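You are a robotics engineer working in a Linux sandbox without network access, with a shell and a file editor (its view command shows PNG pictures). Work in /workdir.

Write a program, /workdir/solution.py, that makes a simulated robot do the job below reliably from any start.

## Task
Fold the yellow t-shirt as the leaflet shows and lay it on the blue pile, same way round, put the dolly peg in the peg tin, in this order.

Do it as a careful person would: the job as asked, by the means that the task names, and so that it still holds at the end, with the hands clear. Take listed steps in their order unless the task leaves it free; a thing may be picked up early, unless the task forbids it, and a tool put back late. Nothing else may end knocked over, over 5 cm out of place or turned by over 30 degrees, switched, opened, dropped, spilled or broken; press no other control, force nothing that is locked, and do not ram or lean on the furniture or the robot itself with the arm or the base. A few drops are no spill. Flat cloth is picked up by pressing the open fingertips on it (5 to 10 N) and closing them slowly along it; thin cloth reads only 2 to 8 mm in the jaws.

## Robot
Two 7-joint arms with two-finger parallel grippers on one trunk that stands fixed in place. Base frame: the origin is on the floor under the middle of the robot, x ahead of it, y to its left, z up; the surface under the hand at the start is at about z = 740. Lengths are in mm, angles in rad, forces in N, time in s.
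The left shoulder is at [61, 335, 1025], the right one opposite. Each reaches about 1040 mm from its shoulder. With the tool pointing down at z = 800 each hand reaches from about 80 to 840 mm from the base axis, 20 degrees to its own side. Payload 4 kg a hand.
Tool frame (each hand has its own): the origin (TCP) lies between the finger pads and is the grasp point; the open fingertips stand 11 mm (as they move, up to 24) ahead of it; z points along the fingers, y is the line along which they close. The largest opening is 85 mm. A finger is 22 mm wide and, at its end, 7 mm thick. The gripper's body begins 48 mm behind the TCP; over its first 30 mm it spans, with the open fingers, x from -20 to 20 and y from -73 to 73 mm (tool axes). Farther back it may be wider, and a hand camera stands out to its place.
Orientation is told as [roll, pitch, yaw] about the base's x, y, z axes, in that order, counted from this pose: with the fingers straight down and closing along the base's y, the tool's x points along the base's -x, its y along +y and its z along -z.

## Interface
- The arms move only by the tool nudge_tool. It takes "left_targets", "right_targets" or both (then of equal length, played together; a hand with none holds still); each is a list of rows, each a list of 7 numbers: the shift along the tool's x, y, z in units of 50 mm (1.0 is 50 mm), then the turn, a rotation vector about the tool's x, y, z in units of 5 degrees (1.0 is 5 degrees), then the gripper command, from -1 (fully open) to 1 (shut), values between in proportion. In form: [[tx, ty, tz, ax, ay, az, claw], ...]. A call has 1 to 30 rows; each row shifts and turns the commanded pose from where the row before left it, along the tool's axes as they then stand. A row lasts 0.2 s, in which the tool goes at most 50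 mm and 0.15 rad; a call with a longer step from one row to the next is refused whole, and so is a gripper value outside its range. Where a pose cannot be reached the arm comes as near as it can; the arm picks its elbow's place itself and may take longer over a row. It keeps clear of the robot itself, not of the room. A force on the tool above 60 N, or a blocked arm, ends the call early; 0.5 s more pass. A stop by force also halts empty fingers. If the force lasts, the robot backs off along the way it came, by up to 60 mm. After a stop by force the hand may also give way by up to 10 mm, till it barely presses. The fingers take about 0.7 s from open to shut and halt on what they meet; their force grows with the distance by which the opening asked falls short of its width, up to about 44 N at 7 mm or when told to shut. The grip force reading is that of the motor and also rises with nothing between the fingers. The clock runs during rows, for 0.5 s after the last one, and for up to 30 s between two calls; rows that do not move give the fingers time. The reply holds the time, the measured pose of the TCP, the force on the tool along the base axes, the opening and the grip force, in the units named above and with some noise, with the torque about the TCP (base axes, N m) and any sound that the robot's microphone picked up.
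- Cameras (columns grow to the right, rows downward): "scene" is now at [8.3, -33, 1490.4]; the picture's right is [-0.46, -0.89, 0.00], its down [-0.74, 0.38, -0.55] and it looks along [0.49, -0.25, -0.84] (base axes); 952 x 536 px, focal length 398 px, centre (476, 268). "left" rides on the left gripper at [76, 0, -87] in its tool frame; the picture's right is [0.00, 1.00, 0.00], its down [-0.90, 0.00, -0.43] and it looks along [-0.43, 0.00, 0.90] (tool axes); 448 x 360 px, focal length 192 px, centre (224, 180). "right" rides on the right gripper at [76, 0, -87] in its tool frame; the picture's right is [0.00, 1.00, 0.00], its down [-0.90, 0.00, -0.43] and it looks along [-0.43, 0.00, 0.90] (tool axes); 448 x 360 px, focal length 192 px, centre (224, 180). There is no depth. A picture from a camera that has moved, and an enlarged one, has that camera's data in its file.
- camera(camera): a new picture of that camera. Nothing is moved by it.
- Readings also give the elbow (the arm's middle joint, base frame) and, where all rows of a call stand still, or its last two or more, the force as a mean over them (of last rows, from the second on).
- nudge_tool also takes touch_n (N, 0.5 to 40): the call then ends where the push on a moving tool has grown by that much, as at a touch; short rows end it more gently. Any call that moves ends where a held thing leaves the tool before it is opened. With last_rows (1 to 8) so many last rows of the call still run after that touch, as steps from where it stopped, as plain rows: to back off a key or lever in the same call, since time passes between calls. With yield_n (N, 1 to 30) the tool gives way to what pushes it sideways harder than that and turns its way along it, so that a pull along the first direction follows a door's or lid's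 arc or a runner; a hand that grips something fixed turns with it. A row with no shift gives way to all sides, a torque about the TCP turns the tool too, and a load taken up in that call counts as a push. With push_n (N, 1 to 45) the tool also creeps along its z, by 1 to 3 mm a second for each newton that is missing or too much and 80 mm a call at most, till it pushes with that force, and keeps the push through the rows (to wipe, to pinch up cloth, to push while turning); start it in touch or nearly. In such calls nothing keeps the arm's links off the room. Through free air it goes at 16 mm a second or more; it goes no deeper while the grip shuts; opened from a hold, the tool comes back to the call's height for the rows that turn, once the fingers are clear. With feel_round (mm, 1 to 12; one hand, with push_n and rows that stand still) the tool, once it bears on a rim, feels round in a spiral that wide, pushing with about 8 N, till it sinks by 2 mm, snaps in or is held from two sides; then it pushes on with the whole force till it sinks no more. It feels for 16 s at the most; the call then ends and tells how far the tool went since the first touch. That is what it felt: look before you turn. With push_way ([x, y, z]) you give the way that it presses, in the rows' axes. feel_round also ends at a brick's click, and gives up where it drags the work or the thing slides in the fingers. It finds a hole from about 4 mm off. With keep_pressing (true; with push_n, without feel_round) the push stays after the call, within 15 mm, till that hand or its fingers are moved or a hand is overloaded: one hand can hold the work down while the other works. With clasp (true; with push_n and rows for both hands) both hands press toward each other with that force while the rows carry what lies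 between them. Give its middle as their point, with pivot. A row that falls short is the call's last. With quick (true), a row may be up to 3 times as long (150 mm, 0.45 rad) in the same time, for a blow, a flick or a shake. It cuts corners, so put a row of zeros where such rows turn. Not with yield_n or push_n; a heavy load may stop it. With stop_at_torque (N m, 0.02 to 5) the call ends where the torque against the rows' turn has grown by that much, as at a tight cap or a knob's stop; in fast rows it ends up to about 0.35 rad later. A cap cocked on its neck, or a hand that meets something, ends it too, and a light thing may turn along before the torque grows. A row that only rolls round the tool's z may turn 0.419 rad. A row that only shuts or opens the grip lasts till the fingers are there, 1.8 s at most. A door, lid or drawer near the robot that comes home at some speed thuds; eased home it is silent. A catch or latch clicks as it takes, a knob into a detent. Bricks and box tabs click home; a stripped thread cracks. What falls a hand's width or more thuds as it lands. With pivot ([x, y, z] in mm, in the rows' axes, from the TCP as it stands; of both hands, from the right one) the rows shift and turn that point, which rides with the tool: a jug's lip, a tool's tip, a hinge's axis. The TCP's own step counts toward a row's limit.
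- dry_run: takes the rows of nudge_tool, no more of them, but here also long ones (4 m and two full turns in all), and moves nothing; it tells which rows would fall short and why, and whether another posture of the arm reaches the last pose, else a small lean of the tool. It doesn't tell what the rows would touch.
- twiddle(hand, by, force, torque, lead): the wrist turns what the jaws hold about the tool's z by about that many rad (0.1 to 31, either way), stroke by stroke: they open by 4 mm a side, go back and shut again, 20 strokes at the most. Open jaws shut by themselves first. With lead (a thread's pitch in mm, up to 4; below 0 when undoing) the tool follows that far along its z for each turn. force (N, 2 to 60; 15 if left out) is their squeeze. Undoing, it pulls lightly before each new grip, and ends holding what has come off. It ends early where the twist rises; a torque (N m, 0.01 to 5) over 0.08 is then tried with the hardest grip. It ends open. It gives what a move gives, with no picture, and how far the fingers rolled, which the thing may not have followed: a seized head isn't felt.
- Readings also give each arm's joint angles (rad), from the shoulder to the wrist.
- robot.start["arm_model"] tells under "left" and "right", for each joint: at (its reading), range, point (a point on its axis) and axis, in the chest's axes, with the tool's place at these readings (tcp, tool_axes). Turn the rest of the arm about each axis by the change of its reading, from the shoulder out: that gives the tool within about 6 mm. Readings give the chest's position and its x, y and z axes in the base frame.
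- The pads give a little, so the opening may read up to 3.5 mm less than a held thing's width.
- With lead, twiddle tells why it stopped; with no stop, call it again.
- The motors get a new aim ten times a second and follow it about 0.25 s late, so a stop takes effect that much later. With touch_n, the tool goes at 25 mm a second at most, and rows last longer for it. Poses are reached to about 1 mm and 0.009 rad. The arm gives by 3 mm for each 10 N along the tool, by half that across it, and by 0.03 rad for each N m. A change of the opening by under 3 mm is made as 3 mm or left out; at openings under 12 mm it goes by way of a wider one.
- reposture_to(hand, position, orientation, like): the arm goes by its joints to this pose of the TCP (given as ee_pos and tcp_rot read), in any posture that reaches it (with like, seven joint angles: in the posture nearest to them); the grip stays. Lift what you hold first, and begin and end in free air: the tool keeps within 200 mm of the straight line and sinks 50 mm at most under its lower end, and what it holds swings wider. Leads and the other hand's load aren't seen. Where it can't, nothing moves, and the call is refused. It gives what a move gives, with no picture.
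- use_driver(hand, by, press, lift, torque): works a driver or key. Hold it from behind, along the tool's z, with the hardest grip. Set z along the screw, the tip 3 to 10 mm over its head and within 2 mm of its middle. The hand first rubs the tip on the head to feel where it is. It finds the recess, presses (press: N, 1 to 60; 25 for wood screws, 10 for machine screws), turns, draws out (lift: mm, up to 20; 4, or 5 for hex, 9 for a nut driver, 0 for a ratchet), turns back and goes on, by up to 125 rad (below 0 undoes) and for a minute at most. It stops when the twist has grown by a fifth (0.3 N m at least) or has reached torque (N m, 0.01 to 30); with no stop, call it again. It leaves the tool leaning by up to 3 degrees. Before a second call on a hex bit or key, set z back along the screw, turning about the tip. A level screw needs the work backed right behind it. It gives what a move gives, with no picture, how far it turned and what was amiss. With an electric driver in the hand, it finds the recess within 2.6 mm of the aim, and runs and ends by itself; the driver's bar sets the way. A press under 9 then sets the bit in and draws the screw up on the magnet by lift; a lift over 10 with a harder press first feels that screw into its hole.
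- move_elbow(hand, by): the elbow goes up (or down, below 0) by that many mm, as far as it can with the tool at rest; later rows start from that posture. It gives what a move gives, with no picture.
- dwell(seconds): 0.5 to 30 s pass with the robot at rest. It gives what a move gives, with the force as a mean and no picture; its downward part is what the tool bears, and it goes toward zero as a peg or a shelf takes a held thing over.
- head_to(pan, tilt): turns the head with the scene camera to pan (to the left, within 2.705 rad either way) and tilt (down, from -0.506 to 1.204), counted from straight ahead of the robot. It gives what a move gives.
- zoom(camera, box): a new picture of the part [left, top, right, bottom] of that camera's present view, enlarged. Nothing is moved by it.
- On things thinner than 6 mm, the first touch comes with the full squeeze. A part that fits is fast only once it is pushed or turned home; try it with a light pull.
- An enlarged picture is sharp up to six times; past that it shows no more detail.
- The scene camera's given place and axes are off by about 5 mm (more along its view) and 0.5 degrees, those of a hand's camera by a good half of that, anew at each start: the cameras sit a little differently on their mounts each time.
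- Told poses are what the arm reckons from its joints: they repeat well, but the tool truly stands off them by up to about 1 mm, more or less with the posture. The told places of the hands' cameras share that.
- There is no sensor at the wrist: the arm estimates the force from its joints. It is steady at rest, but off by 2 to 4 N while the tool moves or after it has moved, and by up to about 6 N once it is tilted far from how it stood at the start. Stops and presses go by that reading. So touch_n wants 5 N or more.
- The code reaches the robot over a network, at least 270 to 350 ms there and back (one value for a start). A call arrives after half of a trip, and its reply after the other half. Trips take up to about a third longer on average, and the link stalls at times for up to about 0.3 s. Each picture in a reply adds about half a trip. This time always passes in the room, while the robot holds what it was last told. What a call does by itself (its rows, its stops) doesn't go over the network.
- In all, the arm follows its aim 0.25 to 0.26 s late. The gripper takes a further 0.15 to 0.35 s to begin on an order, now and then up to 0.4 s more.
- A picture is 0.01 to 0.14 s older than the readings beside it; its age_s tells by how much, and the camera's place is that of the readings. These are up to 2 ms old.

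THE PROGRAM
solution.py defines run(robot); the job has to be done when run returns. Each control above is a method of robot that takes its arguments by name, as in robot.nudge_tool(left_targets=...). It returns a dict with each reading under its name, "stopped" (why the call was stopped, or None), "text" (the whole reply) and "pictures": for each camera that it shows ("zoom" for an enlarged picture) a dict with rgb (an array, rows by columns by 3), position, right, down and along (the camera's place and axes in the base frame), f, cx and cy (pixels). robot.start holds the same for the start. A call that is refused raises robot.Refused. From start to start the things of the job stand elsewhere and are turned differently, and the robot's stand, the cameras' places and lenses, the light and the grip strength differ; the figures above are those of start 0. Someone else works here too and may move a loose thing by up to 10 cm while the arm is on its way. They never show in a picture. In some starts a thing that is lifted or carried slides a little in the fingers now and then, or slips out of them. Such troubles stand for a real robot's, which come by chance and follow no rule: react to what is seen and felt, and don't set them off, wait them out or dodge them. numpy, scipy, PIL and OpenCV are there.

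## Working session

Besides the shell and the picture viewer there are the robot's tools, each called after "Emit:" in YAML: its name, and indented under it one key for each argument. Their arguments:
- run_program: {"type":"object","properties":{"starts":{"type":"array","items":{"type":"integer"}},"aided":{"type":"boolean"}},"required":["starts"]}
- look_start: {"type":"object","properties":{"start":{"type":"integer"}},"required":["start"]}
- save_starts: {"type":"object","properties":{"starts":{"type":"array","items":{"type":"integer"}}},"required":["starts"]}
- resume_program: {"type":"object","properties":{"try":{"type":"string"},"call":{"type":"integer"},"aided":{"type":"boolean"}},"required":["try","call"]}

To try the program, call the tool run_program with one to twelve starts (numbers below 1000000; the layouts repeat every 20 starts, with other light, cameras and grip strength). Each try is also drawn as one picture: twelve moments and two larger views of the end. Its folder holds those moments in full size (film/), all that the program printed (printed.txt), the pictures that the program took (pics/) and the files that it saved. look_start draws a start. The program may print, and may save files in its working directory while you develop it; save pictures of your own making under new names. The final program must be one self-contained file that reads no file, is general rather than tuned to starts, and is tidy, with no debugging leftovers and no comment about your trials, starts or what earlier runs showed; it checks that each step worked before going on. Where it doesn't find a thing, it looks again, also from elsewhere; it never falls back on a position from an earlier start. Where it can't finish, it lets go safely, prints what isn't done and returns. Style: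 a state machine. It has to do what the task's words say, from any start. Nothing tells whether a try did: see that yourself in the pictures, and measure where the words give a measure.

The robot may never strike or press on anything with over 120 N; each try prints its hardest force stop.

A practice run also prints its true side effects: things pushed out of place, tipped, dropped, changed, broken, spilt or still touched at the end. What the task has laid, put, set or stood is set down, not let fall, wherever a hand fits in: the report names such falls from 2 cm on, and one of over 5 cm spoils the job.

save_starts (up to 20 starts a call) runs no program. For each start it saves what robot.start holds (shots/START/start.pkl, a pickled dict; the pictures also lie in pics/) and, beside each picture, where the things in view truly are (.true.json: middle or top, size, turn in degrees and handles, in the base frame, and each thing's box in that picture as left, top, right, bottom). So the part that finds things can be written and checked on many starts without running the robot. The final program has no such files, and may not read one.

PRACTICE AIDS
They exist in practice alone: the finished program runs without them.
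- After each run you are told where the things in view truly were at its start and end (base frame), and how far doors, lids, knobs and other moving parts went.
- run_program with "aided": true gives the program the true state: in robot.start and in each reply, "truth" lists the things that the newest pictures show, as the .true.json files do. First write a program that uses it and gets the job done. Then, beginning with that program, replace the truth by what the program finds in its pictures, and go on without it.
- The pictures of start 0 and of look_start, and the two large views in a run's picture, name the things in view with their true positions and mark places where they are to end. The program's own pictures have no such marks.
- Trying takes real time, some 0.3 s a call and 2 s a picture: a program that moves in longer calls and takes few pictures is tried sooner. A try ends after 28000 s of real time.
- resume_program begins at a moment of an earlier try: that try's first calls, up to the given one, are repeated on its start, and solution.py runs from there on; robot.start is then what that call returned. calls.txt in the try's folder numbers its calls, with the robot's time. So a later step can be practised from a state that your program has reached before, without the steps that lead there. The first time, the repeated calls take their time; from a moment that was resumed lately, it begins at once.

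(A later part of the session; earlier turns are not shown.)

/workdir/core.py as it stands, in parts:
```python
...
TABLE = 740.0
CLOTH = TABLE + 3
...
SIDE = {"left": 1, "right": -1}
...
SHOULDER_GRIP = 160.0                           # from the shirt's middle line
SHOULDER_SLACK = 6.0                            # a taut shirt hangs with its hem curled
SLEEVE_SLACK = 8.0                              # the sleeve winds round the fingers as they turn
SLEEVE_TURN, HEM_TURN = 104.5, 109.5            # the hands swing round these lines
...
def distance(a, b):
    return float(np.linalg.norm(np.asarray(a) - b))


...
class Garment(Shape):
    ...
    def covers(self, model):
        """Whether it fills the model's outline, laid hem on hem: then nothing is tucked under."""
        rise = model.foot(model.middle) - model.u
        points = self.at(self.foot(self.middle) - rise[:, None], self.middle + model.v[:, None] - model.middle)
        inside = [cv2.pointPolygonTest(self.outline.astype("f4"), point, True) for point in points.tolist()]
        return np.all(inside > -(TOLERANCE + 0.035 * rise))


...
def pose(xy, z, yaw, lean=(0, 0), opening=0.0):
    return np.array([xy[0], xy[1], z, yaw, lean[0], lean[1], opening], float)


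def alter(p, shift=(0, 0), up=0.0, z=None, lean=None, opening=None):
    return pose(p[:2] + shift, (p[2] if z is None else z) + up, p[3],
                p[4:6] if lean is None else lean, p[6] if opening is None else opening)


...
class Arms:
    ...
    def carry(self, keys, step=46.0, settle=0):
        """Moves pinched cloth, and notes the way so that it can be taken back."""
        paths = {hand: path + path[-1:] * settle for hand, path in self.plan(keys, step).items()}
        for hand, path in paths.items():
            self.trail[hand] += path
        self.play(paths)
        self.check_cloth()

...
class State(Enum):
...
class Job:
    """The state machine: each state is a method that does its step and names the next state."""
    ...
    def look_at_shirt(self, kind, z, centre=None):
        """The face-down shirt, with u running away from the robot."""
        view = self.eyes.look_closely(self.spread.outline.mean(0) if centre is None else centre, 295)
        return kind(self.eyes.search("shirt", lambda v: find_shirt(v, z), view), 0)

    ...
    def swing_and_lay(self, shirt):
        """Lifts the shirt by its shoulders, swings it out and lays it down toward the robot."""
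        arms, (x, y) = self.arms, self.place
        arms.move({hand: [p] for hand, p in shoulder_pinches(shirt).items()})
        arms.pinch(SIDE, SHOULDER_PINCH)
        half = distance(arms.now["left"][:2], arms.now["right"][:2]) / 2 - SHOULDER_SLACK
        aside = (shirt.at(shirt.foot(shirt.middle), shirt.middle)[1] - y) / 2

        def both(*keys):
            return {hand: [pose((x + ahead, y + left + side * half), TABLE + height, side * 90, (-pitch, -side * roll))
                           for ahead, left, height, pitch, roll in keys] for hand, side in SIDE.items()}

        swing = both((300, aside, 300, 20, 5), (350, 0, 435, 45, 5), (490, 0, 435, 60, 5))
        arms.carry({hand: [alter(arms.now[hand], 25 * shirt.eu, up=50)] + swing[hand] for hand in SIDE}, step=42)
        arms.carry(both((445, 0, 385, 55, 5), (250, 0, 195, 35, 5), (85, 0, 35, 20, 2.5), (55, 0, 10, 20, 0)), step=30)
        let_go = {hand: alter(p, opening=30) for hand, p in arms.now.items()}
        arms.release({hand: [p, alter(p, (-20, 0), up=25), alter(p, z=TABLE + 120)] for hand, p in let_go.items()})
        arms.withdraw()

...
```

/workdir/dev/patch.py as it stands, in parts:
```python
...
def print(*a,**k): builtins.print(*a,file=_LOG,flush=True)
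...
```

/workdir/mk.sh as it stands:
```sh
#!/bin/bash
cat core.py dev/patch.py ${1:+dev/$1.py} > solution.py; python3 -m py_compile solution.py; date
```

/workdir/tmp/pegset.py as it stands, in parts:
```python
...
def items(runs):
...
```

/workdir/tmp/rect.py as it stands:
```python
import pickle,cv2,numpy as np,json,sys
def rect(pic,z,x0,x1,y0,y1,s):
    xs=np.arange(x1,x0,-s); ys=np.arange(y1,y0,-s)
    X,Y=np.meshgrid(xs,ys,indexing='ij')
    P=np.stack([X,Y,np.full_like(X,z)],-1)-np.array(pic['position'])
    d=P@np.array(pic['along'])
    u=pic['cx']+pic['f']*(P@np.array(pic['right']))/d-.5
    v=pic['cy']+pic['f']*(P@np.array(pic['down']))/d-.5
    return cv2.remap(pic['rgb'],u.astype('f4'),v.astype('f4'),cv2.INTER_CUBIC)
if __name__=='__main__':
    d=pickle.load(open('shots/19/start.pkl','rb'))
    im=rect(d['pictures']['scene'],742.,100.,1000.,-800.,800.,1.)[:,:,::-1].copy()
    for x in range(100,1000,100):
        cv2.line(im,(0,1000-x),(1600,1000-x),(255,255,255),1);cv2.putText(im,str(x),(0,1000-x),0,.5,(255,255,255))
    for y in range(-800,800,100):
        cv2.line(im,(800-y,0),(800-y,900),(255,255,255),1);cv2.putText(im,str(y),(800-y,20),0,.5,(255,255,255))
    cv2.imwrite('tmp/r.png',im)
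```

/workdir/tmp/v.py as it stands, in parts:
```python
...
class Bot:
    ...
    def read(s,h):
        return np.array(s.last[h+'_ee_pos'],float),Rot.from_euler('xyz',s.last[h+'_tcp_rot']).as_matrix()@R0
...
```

Emit:
run_program:
  starts: [203,213,201,217,207,210,218,205,200,214,215,209]
  aided: true

```text
start 203: the program ran to its end; ended at 319 s after 138 calls; force stops 0; side effects: none; picture: runs/054_start203/film.png
truly, at the start (base frame, mm): yellow t-shirt middle [578.0, -29.0, 742.0], its own corners (two of the hem, then the upper outer ends) [[349.0, 140.0, 742.0], [345.0, -193.0, 742.0], [690.0, -283.0, 743.0], [696.0, 222.0, 743.0]], the middle of its top edge [781.0, -32.0, 742.0], 100% lying open; dolly peg middle [383.0, 363.0, 748.0], turned -163.0 degrees; peg tin top [665.0, -500.0, 744.0], turned -90.0 degrees; folded blue t-shirt middle [459.0, -515.0, 771.0], turned -86.0 degrees; folded blue t-shirt middle [460.0, -509.0, 750.0], turned -88.0 degrees; peg tin middle [665.0, -500.0, 757.0], turned -90.0 degrees
truly, at the end (base frame, mm): yellow t-shirt middle [445.0, -512.0, 793.0], its own corners (two of the hem, then the upper outer ends) [[522.0, -436.0, 785.0], [520.0, -545.0, 789.0], [480.0, -485.0, 794.0], [485.0, -538.0, 790.0]], the middle of its top edge [559.0, -509.0, 783.0], 29% lying open; dolly peg middle [664.0, -498.0, 752.0], turned 90.0 degrees; peg tin top [665.0, -500.0, 744.0], turned -90.0 degrees; folded blue t-shirt middle [459.0, -515.0, 771.0], turned -86.0 degrees; folded blue t-shirt middle [460.0, -509.0, 750.0], turned -88.0 degrees; peg tin middle [665.0, -500.0, 757.0], turned -90.0 degrees

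start 213: the program ran to its end; ended at 228 s after 92 calls; force stops 0; side effects: none; picture: runs/054_start213/film.png
truly, at the start (base frame, mm): yellow t-shirt middle [440.0, 63.0, 742.0], its own corners (two of the hem, then the upper outer ends) [[195.0, 209.0, 742.0], [224.0, -123.0, 742.0], [576.0, -178.0, 743.0], [532.0, 325.0, 743.0]], the middle of its top edge [642.0, 81.0, 742.0], 100% lying open; dolly peg middle [304.0, 363.0, 748.0], turned 109.0 degrees; peg tin top [565.0, -350.0, 744.0], turned -90.0 degrees; folded blue t-shirt middle [366.0, -313.0, 771.0], turned -75.0 degrees; folded blue t-shirt middle [364.0, -305.0, 750.0], turned -77.0 degrees; leaflet middle [819.0, 61.0, 873.0], turned -89.0 degrees; peg tin middle [565.0, -350.0, 757.0], turned -90.0 degrees
truly, at the end (base frame, mm): yellow t-shirt middle [411.0, 65.0, 744.0], its own corners (two of the hem, then the upper outer ends) [[639.0, 227.0, 752.0], [635.0, -97.0, 742.0], [314.0, -115.0, 741.0], [310.0, 236.0, 741.0]], the middle of its top edge [221.0, 63.0, 742.0], 95% lying open; dolly peg middle [572.0, 382.0, 748.0], turned 90.0 degrees; peg tin top [565.0, -350.0, 744.0], turned -90.0 degrees; folded blue t-shirt middle [366.0, -313.0, 771.0], turned -75.0 degrees; folded blue t-shirt middle [364.0, -305.0, 750.0], turned -77.0 degrees; peg tin middle [565.0, -350.0, 757.0], turned -90.0 degrees

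start 201: the program ran to its end; ended at 201 s after 73 calls; force stops 0; side effects: none; picture: runs/054_start201/film.png
truly, at the start (base frame, mm): yellow t-shirt middle [472.0, 59.0, 742.0], its own corners (two of the hem, then the upper outer ends) [[227.0, 205.0, 742.0], [255.0, -127.0, 742.0], [608.0, -183.0, 743.0], [565.0, 320.0, 743.0]], the middle of its top edge [674.0, 75.0, 742.0], 100% lying open; dolly peg middle [427.0, 313.0, 748.0], turned -19.0 degrees; peg tin top [565.0, -400.0, 744.0], turned -90.0 degrees; peg tin middle [565.0, -400.0, 757.0], turned -90.0 degrees; folded blue t-shirt middle [383.0, -426.0, 771.0], turned -89.0 degrees; folded blue t-shirt middle [382.0, -423.0, 750.0], turned -92.0 degrees; leaflet middle [805.0, -50.0, 873.0], turned -93.0 degrees
truly, at the end (base frame, mm): yellow t-shirt middle [424.0, -3.0, 746.0], its own corners (two of the hem, then the upper outer ends) [[657.0, 141.0, 742.0], [631.0, -182.0, 752.0], [311.0, -192.0, 741.0], [336.0, 198.0, 741.0]], the middle of its top edge [278.0, 24.0, 742.0], 89% lying open; dolly peg middle [427.0, 313.0, 748.0], turned -19.0 degrees; peg tin top [565.0, -400.0, 744.0], turned -90.0 degrees; folded blue t-shirt middle [383.0, -426.0, 771.0], turned -89.0 degrees; folded blue t-shirt middle [382.0, -423.0, 750.0], turned -92.0 degrees; peg tin middle [565.0, -400.0, 757.0], turned -90.0 degrees

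start 217: the program ran to its end; ended at 193 s after 73 calls; force stops 0; side effects: none; picture: runs/054_start217/film.png
truly, at the start (base frame, mm): yellow t-shirt middle [420.0, 73.0, 742.0], its own corners (two of the hem, then the upper outer ends) [[189.0, 240.0, 742.0], [188.0, -93.0, 742.0], [534.0, -180.0, 743.0], [536.0, 325.0, 743.0]], the middle of its top edge [623.0, 72.0, 742.0], 100% lying open; dolly peg middle [327.0, 361.0, 748.0], turned 110.0 degrees; peg tin top [565.0, -350.0, 744.0], turned -90.0 degrees; peg tin middle [565.0, -350.0, 757.0], turned -90.0 degrees; folded blue t-shirt middle [352.0, -393.0, 771.0], turned -94.0 degrees; folded blue t-shirt middle [350.0, -394.0, 750.0], turned -97.0 degrees; leaflet middle [824.0, 8.0, 873.0], turned -88.0 degrees
truly, at the end (base frame, mm): yellow t-shirt middle [390.0, 3.0, 746.0], its own corners (two of the hem, then the upper outer ends) [[607.0, 173.0, 742.0], [611.0, -154.0, 745.0], [268.0, -222.0, 741.0], [273.0, 181.0, 741.0]], the middle of its top edge [248.0, -11.0, 742.0], 86% lying open; dolly peg middle [327.0, 361.0, 748.0], turned 110.0 degrees; peg tin top [565.0, -350.0, 744.0], turned -90.0 degrees; folded blue t-shirt middle [352.0, -393.0, 771.0], turned -94.0 degrees; folded blue t-shirt middle [350.0, -394.0, 750.0], turned -97.0 degrees; peg tin middle [565.0, -350.0, 757.0], turned -90.0 degrees

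start 207: the program ran to its end; ended at 188 s after 73 calls; force stops 0; side effects: none; picture: runs/054_start207/film.png
truly, at the start (base frame, mm): yellow t-shirt middle [530.0, 24.0, 742.0], its own corners (two of the hem, then the upper outer ends) [[307.0, 202.0, 742.0], [291.0, -131.0, 742.0], [633.0, -233.0, 743.0], [657.0, 271.0, 743.0]], the middle of its top edge [733.0, 15.0, 742.0], 100% lying open; dolly peg middle [452.0, 417.0, 748.0], turned 168.0 degrees; peg tin top [615.0, -400.0, 744.0], turned -90.0 degrees; folded blue t-shirt middle [388.0, -339.0, 771.0], turned -93.0 degrees; folded blue t-shirt middle [386.0, -339.0, 750.0], turned -96.0 degrees; peg tin middle [615.0, -400.0, 757.0], turned -90.0 degrees; leaflet middle [861.0, -151.0, 873.0], turned -86.0 degrees
truly, at the end (base frame, mm): yellow t-shirt middle [479.0, 35.0, 745.0], its own corners (two of the hem, then the upper outer ends) [[694.0, 211.0, 747.0], [709.0, -117.0, 746.0], [376.0, -170.0, 741.0], [356.0, 230.0, 741.0]], the middle of its top edge [315.0, 36.0, 742.0], 92% lying open; dolly peg middle [452.0, 417.0, 748.0], turned 168.0 degrees; peg tin top [615.0, -400.0, 744.0], turned -90.0 degrees; folded blue t-shirt middle [388.0, -339.0, 771.0], turned -93.0 degrees; folded blue t-shirt middle [386.0, -339.0, 750.0], turned -96.0 degrees; peg tin middle [615.0, -400.0, 757.0], turned -90.0 degrees

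start 210: the program ran to its end; ended at 329 s after 139 calls; force stops 0; side effects: none; picture: runs/054_start210/film.png
truly, at the start (base frame, mm): yellow t-shirt middle [544.0, 108.0, 742.0], its own corners (two of the hem, then the upper outer ends) [[321.0, 287.0, 742.0], [304.0, -46.0, 742.0], [646.0, -149.0, 743.0], [672.0, 355.0, 743.0]], the middle of its top edge [747.0, 98.0, 742.0], 100% lying open; dolly peg middle [463.0, 516.0, 748.0], turned 80.0 degrees; peg tin top [665.0, -350.0, 744.0], turned -90.0 degrees; folded blue t-shirt middle [437.0, -332.0, 771.0], turned -89.0 degrees; folded blue t-shirt middle [436.0, -329.0, 750.0], turned -92.0 degrees; peg tin middle [665.0, -350.0, 757.0], turned -90.0 degrees
truly, at the end (base frame, mm): yellow t-shirt middle [429.0, -334.0, 793.0], its own corners (two of the hem, then the upper outer ends) [[518.0, -281.0, 785.0], [504.0, -387.0, 789.0], [442.0, -302.0, 796.0], [469.0, -371.0, 789.0]], the middle of its top edge [548.0, -344.0, 783.0], 29% lying open; dolly peg middle [664.0, -349.0, 752.0], turned 89.0 degrees; peg tin top [665.0, -350.0, 744.0], turned -90.0 degrees; folded blue t-shirt middle [437.0, -332.0, 771.0], turned -89.0 degrees; folded blue t-shirt middle [436.0, -329.0, 750.0], turned -92.0 degrees; peg tin middle [665.0, -350.0, 757.0], turned -90.0 degrees

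start 218: the program ran to its end; ended at 187 s after 73 calls; force stops 0; side effects: none; picture: runs/054_start218/film.png
truly, at the start (base frame, mm): yellow t-shirt middle [497.0, -7.0, 742.0], its own corners (two of the hem, then the upper outer ends) [[266.0, 159.0, 742.0], [266.0, -174.0, 742.0], [612.0, -260.0, 743.0], [612.0, 245.0, 743.0]], the middle of its top edge [700.0, -7.0, 742.0], 100% lying open; dolly peg middle [459.0, 395.0, 748.0], turned -46.0 degrees; peg tin top [615.0, -400.0, 744.0], turned -90.0 degrees; folded blue t-shirt middle [380.0, -356.0, 771.0], turned -90.0 degrees; folded blue t-shirt middle [379.0, -354.0, 750.0], turned -93.0 degrees; peg tin middle [615.0, -400.0, 757.0], turned -90.0 degrees
truly, at the end (base frame, mm): yellow t-shirt middle [451.0, 6.0, 745.0], its own corners (two of the hem, then the upper outer ends) [[677.0, 168.0, 752.0], [671.0, -157.0, 742.0], [343.0, -184.0, 744.0], [323.0, 235.0, 743.0]], the middle of its top edge [281.0, 2.0, 742.0], 92% lying open; dolly peg middle [459.0, 395.0, 748.0], turned -46.0 degrees; peg tin top [615.0, -400.0, 744.0], turned -90.0 degrees; folded blue t-shirt middle [380.0, -356.0, 771.0], turned -90.0 degrees; folded blue t-shirt middle [379.0, -354.0, 750.0], turned -93.0 degrees; peg tin middle [615.0, -400.0, 757.0], turned -90.0 degrees

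start 205: the program ran to its end; ended at 243 s after 95 calls; force stops 0; side effects: none; picture: runs/054_start205/film.png
truly, at the start (base frame, mm): yellow t-shirt middle [533.0, -109.0, 742.0], its own corners (two of the hem, then the upper outer ends) [[300.0, 55.0, 742.0], [303.0, -278.0, 742.0], [650.0, -360.0, 743.0], [645.0, 144.0, 743.0]], the middle of its top edge [736.0, -107.0, 742.0], 100% lying open; dolly peg middle [392.0, 236.0, 748.0], turned -58.0 degrees; peg tin top [615.0, -500.0, 744.0], turned -90.0 degrees; folded blue t-shirt middle [406.0, -457.0, 771.0], turned -104.0 degrees; folded blue t-shirt middle [404.0, -455.0, 750.0], turned -107.0 degrees; peg tin middle [615.0, -500.0, 757.0], turned -90.0 degrees
truly, at the end (base frame, mm): yellow t-shirt middle [477.0, -3.0, 747.0], its own corners (two of the hem, then the upper outer ends) [[703.0, 154.0, 747.0], [685.0, -174.0, 743.0], [356.0, -194.0, 741.0], [362.0, 226.0, 741.0]], the middle of its top edge [335.0, -7.0, 742.0], 86% lying open; dolly peg middle [639.0, 309.0, 748.0], turned -90.0 degrees; peg tin top [615.0, -500.0, 744.0], turned -90.0 degrees; folded blue t-shirt middle [406.0, -457.0, 771.0], turned -104.0 degrees; folded blue t-shirt middle [404.0, -455.0, 750.0], turned -107.0 degrees; peg tin middle [615.0, -500.0, 757.0], turned -90.0 degrees

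start 200: the program ran to its end; ended at 369 s after 157 calls; force stops 0; side effects: none; picture: runs/054_start200/film.png
truly, at the start (base frame, mm): yellow t-shirt middle [542.0, -52.0, 742.0], its own corners (two of the hem, then the upper outer ends) [[306.0, 108.0, 742.0], [315.0, -225.0, 742.0], [664.0, -301.0, 743.0], [650.0, 203.0, 743.0]], the middle of its top edge [745.0, -46.0, 742.0], 100% lying open; dolly peg middle [459.0, 180.0, 748.0], turned -19.0 degrees; peg tin top [665.0, -450.0, 744.0], turned -90.0 degrees; folded blue t-shirt middle [457.0, -426.0, 771.0], turned -83.0 degrees; folded blue t-shirt middle [457.0, -419.0, 750.0], turned -86.0 degrees; peg tin middle [665.0, -450.0, 757.0], turned -90.0 degrees
truly, at the end (base frame, mm): yellow t-shirt middle [443.0, -423.0, 794.0], its own corners (two of the hem, then the upper outer ends) [[512.0, -350.0, 786.0], [510.0, -456.0, 786.0], [487.0, -376.0, 801.0], [468.0, -456.0, 797.0]], the middle of its top edge [564.0, -412.0, 783.0], 29% lying open; dolly peg middle [665.0, -450.0, 752.0], turned -90.0 degrees; peg tin top [665.0, -450.0, 744.0], turned -90.0 degrees; folded blue t-shirt middle [457.0, -426.0, 771.0], turned -83.0 degrees; folded blue t-shirt middle [457.0, -419.0, 750.0], turned -86.0 degrees; peg tin middle [665.0, -450.0, 757.0], turned -90.0 degrees

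start 214: the program ran to its end; ended at 420 s after 175 calls; force stops 0; side effects: none; picture: runs/054_start214/film.png
truly, at the start (base frame, mm): yellow t-shirt middle [549.0, -119.0, 742.0], its own corners (two of the hem, then the upper outer ends) [[338.0, 73.0, 742.0], [300.0, -257.0, 742.0], [634.0, -383.0, 743.0], [692.0, 119.0, 743.0]], the middle of its top edge [751.0, -142.0, 742.0], 100% lying open; dolly peg middle [383.0, 164.0, 748.0], turned 134.0 degrees; peg tin top [665.0, -550.0, 744.0], turned -90.0 degrees; folded blue t-shirt middle [439.0, -575.0, 771.0], turned -88.0 degrees; folded blue t-shirt middle [437.0, -571.0, 750.0], turned -91.0 degrees; peg tin middle [665.0, -550.0, 757.0], turned -90.0 degrees
truly, at the end (base frame, mm): yellow t-shirt middle [428.0, -574.0, 794.0], its own corners (two of the hem, then the upper outer ends) [[518.0, -524.0, 786.0], [507.0, -618.0, 785.0], [458.0, -558.0, 805.0], [442.0, -586.0, 788.0]], the middle of its top edge [545.0, -575.0, 783.0], 28% lying open; dolly peg middle [666.0, -549.0, 752.0], turned 90.0 degrees; peg tin top [665.0, -550.0, 744.0], turned -90.0 degrees; folded blue t-shirt middle [438.0, -575.0, 771.0], turned -88.0 degrees; folded blue t-shirt middle [437.0, -571.0, 750.0], turned -91.0 degrees; peg tin middle [665.0, -550.0, 757.0], turned -90.0 degrees

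start 215: the program ran to its end; ended at 332 s after 138 calls; force stops 0; side effects: none; picture: runs/054_start215/film.png
truly, at the start (base frame, mm): yellow t-shirt middle [466.0, 60.0, 742.0], its own corners (two of the hem, then the upper outer ends) [[235.0, 226.0, 742.0], [235.0, -107.0, 742.0], [581.0, -193.0, 743.0], [581.0, 312.0, 743.0]], the middle of its top edge [669.0, 60.0, 742.0], 100% lying open; dolly peg middle [367.0, 401.0, 748.0], turned -172.0 degrees; peg tin top [565.0, -350.0, 744.0], turned -90.0 degrees; peg tin middle [565.0, -350.0, 757.0], turned -90.0 degrees; leaflet middle [816.0, -55.0, 873.0], turned -91.0 degrees; folded blue t-shirt middle [367.0, -334.0, 771.0], turned -69.0 degrees; folded blue t-shirt middle [365.0, -330.0, 750.0], turned -72.0 degrees
truly, at the end (base frame, mm): yellow t-shirt middle [345.0, -343.0, 794.0], its own corners (two of the hem, then the upper outer ends) [[412.0, -283.0, 788.0], [431.0, -352.0, 790.0], [354.0, -331.0, 792.0], [393.0, -366.0, 793.0]], the middle of its top edge [454.0, -303.0, 783.0], 28% lying open; dolly peg middle [563.0, -350.0, 752.0], turned 90.0 degrees; peg tin top [565.0, -350.0, 744.0], turned -90.0 degrees; folded blue t-shirt middle [367.0, -334.0, 771.0], turned -69.0 degrees; folded blue t-shirt middle [365.0, -330.0, 750.0], turned -72.0 degrees; peg tin middle [565.0, -350.0, 757.0], turned -90.0 degrees

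start 209: the program ran to its end; ended at 223 s after 95 calls; force stops 0; side effects: none; picture: runs/054_start209/film.png
truly, at the start (base frame, mm): yellow t-shirt middle [483.0, 53.0, 742.0], its own corners (two of the hem, then the upper outer ends) [[255.0, 224.0, 742.0], [248.0, -109.0, 742.0], [592.0, -202.0, 743.0], [603.0, 302.0, 743.0]], the middle of its top edge [686.0, 48.0, 742.0], 100% lying open; dolly peg middle [285.0, 287.0, 748.0], turned -123.0 degrees; peg tin top [615.0, -400.0, 744.0], turned -90.0 degrees; folded blue t-shirt middle [402.0, -415.0, 771.0], turned -100.0 degrees; peg tin middle [615.0, -400.0, 757.0], turned -90.0 degrees; folded blue t-shirt middle [401.0, -417.0, 750.0], turned -102.0 degrees; leaflet middle [869.0, -146.0, 873.0], turned -86.0 degrees
truly, at the end (base frame, mm): yellow t-shirt middle [438.0, -7.0, 747.0], its own corners (two of the hem, then the upper outer ends) [[665.0, 147.0, 742.0], [647.0, -178.0, 744.0], [296.0, -228.0, 741.0], [311.0, 219.0, 741.0]], the middle of its top edge [316.0, 11.0, 743.0], 86% lying open; dolly peg middle [614.0, 361.0, 748.0], turned -90.0 degrees; peg tin top [615.0, -400.0, 744.0], turned -90.0 degrees; folded blue t-shirt middle [402.0, -415.0, 771.0], turned -100.0 degrees; folded blue t-shirt middle [401.0, -417.0, 750.0], turned -102.0 degrees; peg tin middle [615.0, -400.0, 757.0], turned -90.0 degrees
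```

```bash
cd /workdir; python3 tmp/ev.py 054; grep -c COVERS runs/054*/log.txt | tr '\n' ' '; for d in runs/054*; do echo $d $(grep COVERS $d/log.txt | cut -d' ' -f2); done; python3 tmp/top.py 054 1900 2.4 i=0,1,2,3
```

```text
200 flat 329,425 strip L92,93 R88,94 bun 181x223 | -113,-82 95,-91 96,89 -113,86 neck 107,0 top 816
201 flat 330,429 | 252,239 283,562 -68,626 -78,207 neck -97,451 top 779
       1 x Could not spread it out: it stays crumpled
       1 x Not done: spread it out; fold its right side in; fold its left side in; fold its hem up to the collar; turn it over onto the pile; pat it flat; check that it lies square 
203 flat 329,426 strip L93,89 R92,89 bun 182x218 | -109,-81 96,-96 89,103 -117,79 neck 100,0 top 814
205 flat 329,423 | 202,342 140,664 -201,663 -128,232 neck -177,419 top 784 {'FORCE': True}
       1 x Could not spread it out: it stays crumpled
       1 x Not done: spread it out; fold its right side in; fold its left side in; fold its hem up to the collar; turn it over onto the pile; pat it flat; check that it lies square 
207 flat 331,426 | 308,238 276,565 -80,574 -47,163 neck -92,370 top 773 {'FORCE': True}
       1 x Could not spread it out: it stays crumpled
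       1 x Not done: spread it out; fold its right side in; fold its left side in; fold its hem up to the collar; turn it over onto the pile; pat it flat; check that it lies square 
209 flat 330,438 | 199,275 160,598 -194,618 -130,155 neck -159,404 top 787 {'FORCE': True}
       1 x Could not spread it out: it stays crumpled
       1 x Not done: spread it out; fold its right side in; fold its left side in; fold its hem up to the collar; turn it over onto the pile; pat it flat; check that it lies square 
210 flat 331,430 strip L92,95 R96,94 bun 188x227 | -112,-86 97,-101 107,85 -103,85 neck 109,-13 top 815
213 flat 331,431 | 315,139 403,450 61,574 -41,205 neck -42,400 top 763 {'FORCE': True}
       1 x Could not spread it out: it stays crumpled
       1 x Not done: spread it out; fold its right side in; fold its left side in; fold its hem up to the collar; turn it over onto the pile; pat it flat; check that it lies square 
214 flat 330,441 strip L87,93 R88,92 bun 173x237 | -107,-77 97,-89 94,93 -111,81 neck 105,-3 top 814 {'FORCE': True}
       2 x SEARCH with_hands_raised
215 flat 332,428 strip L91,89 R85,88 bun 176x215 | -125,-79 78,-96 90,86 -122,84 neck 92,-2 top 814
217 flat 327,423 | 241,256 214,582 -146,574 -105,169 neck -130,373 top 783
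       1 x Could not spread it out: it stays crumpled
       1 x Not done: spread it out; fold its right side in; fold its left side in; fold its hem up to the collar; turn it over onto the pile; pat it flat; check that it lies square 
218 flat 331,431 | 291,199 297,524 -50,601 -57,174 neck -99,358 top 773 {'FORCE': True}
       1 x Could not spread it out: it stays crumpled
       1 x Not done: spread it out; fold its right side in; fold its left side in; fold its hem up to the collar; turn it over onto the pile; pat it flat; check that it lies square 
runs/054_start200/log.txt:1 runs/054_start201/log.txt:4 runs/054_start203/log.txt:1 runs/054_start205/log.txt:4 runs/054_start207/log.txt:4 runs/054_start209/log.txt:4 runs/054_start210/log.txt:1 runs/054_start213/log.txt:4 runs/054_start214/log.txt:2 runs/054_start215/log.txt:1 runs/054_start217/log.txt:4 runs/054_start218/log.txt:4 runs/054_start200 True
runs/054_start201 False False False False
runs/054_start203 True
runs/054_start205 True False False False
runs/054_start207 True False False False
runs/054_start209 True False False False
runs/054_start210 True
runs/054_start213 True False False False
runs/054_start214 True True
runs/054_start215 True
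runs/054_start217 False False False False
runs/054_start218 True False False False
```

View /workdir/tmp/a.png

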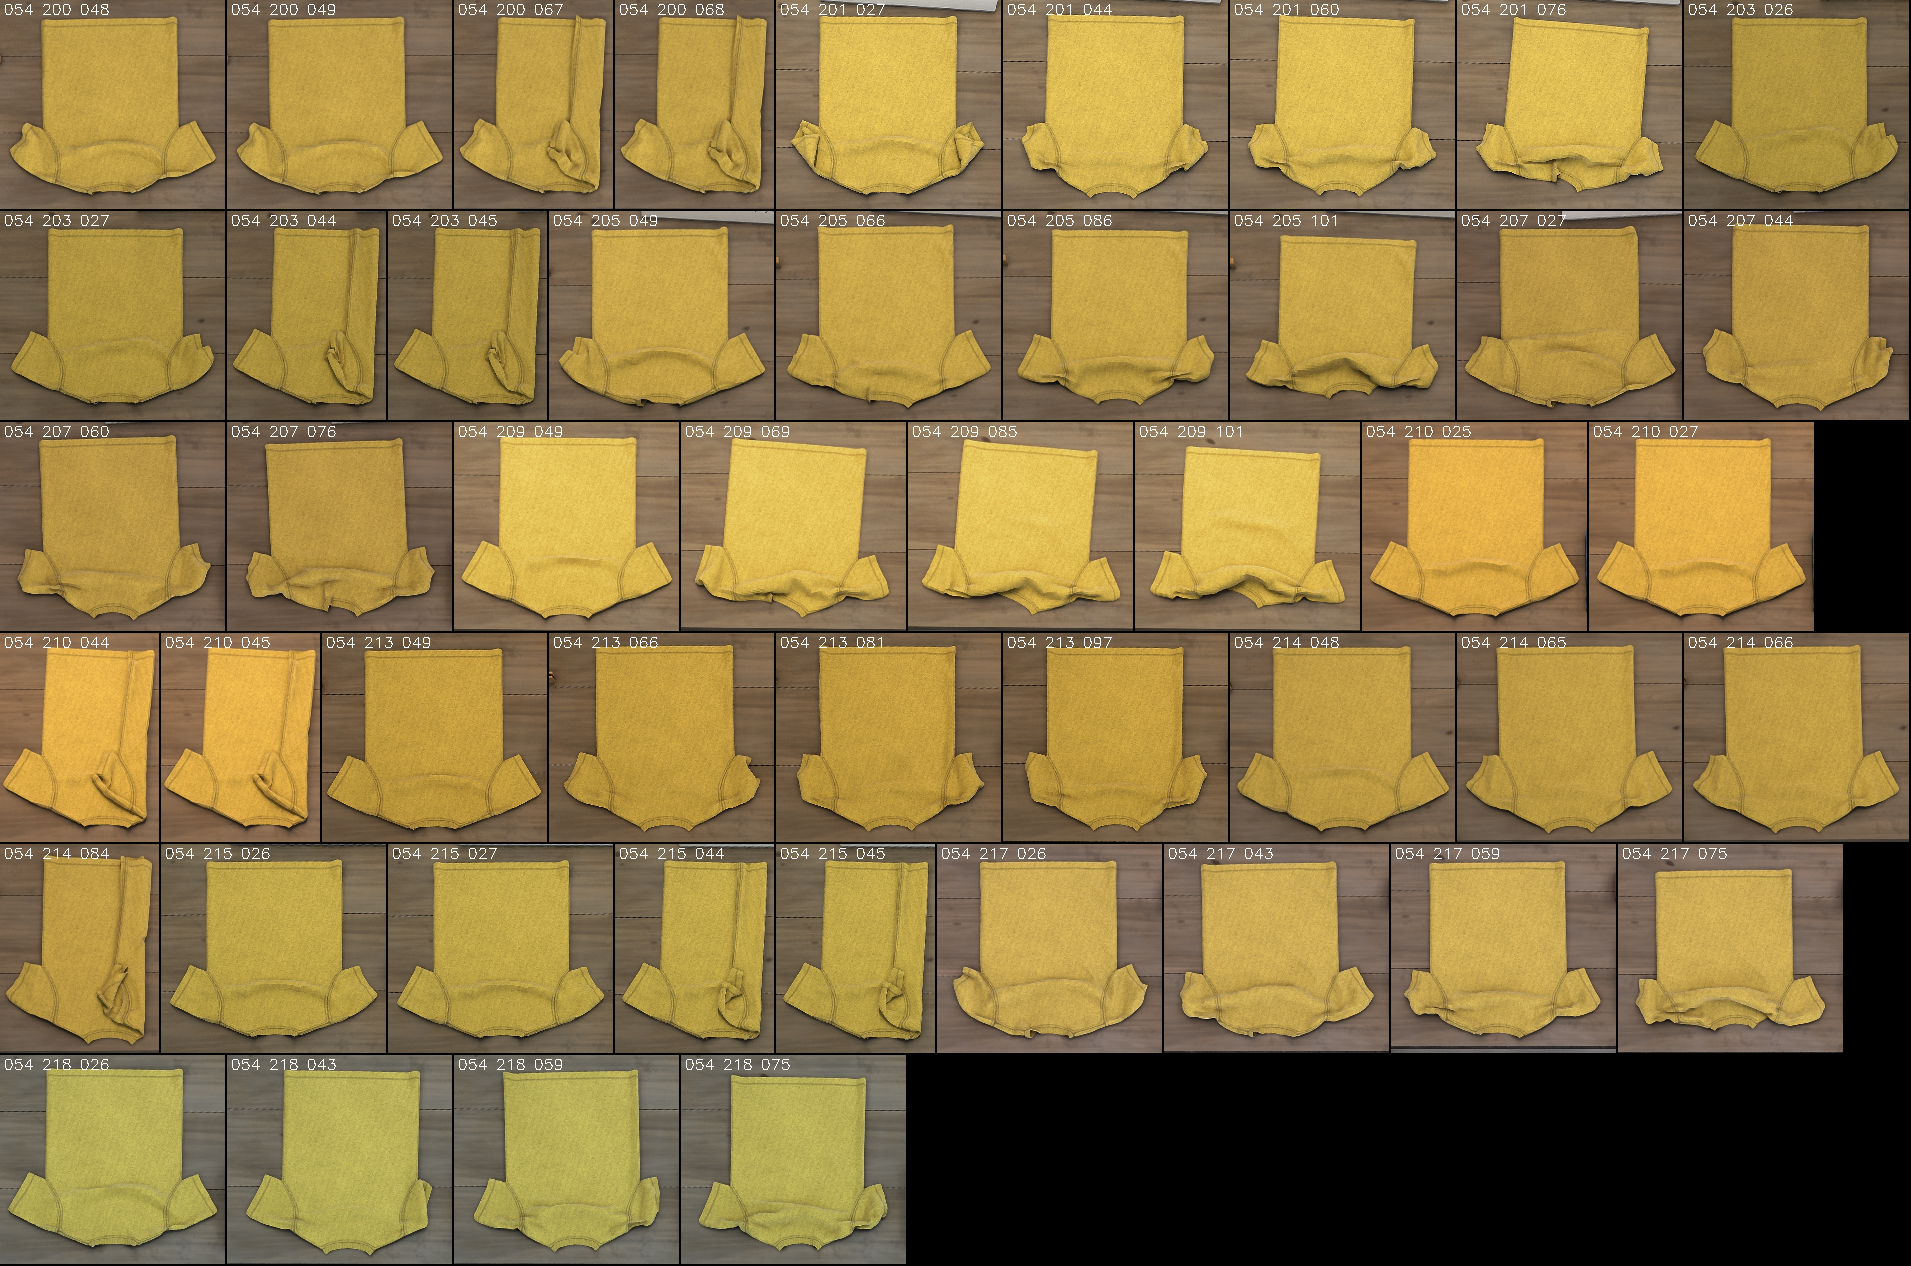

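```bash
cd /workdir && python3 - <<'E'
s=open('core.py').read()
def rep(a,b):
    global s
    assert s.count(a)==1,(s.count(a),a); s=s.replace(a,b)
rep('''SHOULDER_SLACK = 6.0                            # a taut shirt hangs with its hem curled
''','''SLACK, TAUT = -6.0, 6.0                         # the hem lands best when slack, the sleeves when taut
''')
rep('''        half = distance(arms.now["left"][:2], arms.now["right"][:2]) / 2 - SHOULDER_SLACK
''','''        half = distance(arms.now["left"][:2], arms.now["right"][:2]) / 2
''')
a=s.index('        def both(*keys):'); b=s.index('        let_go = {hand: alter(p, opening=30)')
s=s[:a]+'''        def both(*keys):
            return {hand: [pose((x + ahead, y + left + side * (half + pull)), TABLE + height, side * 90,
                                (-pitch, -side * roll)) for ahead, left, height, pitch, roll, pull in keys]
                    for hand, side in SIDE.items()}

        swing = both((300, aside, 300, 20, 5, 0), (350, 0, 435, 45, 5, SLACK), (490, 0, 435, 60, 5, SLACK))
        arms.carry({hand: [alter(arms.now[hand], 25 * shirt.eu, up=50)] + swing[hand] for hand in SIDE}, step=42)
        arms.carry(both((445, 0, 385, 55, 5, SLACK), (355, 0, 297, 46, 5, SLACK), (250, 0, 195, 35, 5, TAUT),
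                        (85, 0, 35, 20, 2.5, TAUT), (55, 0, 10, 20, 0, TAUT)), step=30)
'''+s[b:]
open('core.py','w').write(s)
E
cat > dev/e2.py <<'E'
def _so(s):
    g=s.look_at_shirt(Garment, CLOTH, s.place + (s.shirt.length / 2, 0)); print('COVERS',g.covers(s.shirt)); s.pile=None; return State.DONE
Job.spread_out=_so
Job.swept_by_shirt=lambda s,p: np.array([False])
E
./mk.sh e2; grep -n "CLEAR_PEG" runs/02[67]*/log.txt | cut -d: -f1 | tr '\n' ' '
```

```text
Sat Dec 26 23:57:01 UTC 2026
runs/026_start180/log.txt runs/026_start182/log.txt runs/026_start185/log.txt runs/026_start189/log.txt runs/026_start194/log.txt runs/026_start196/log.txt 
```

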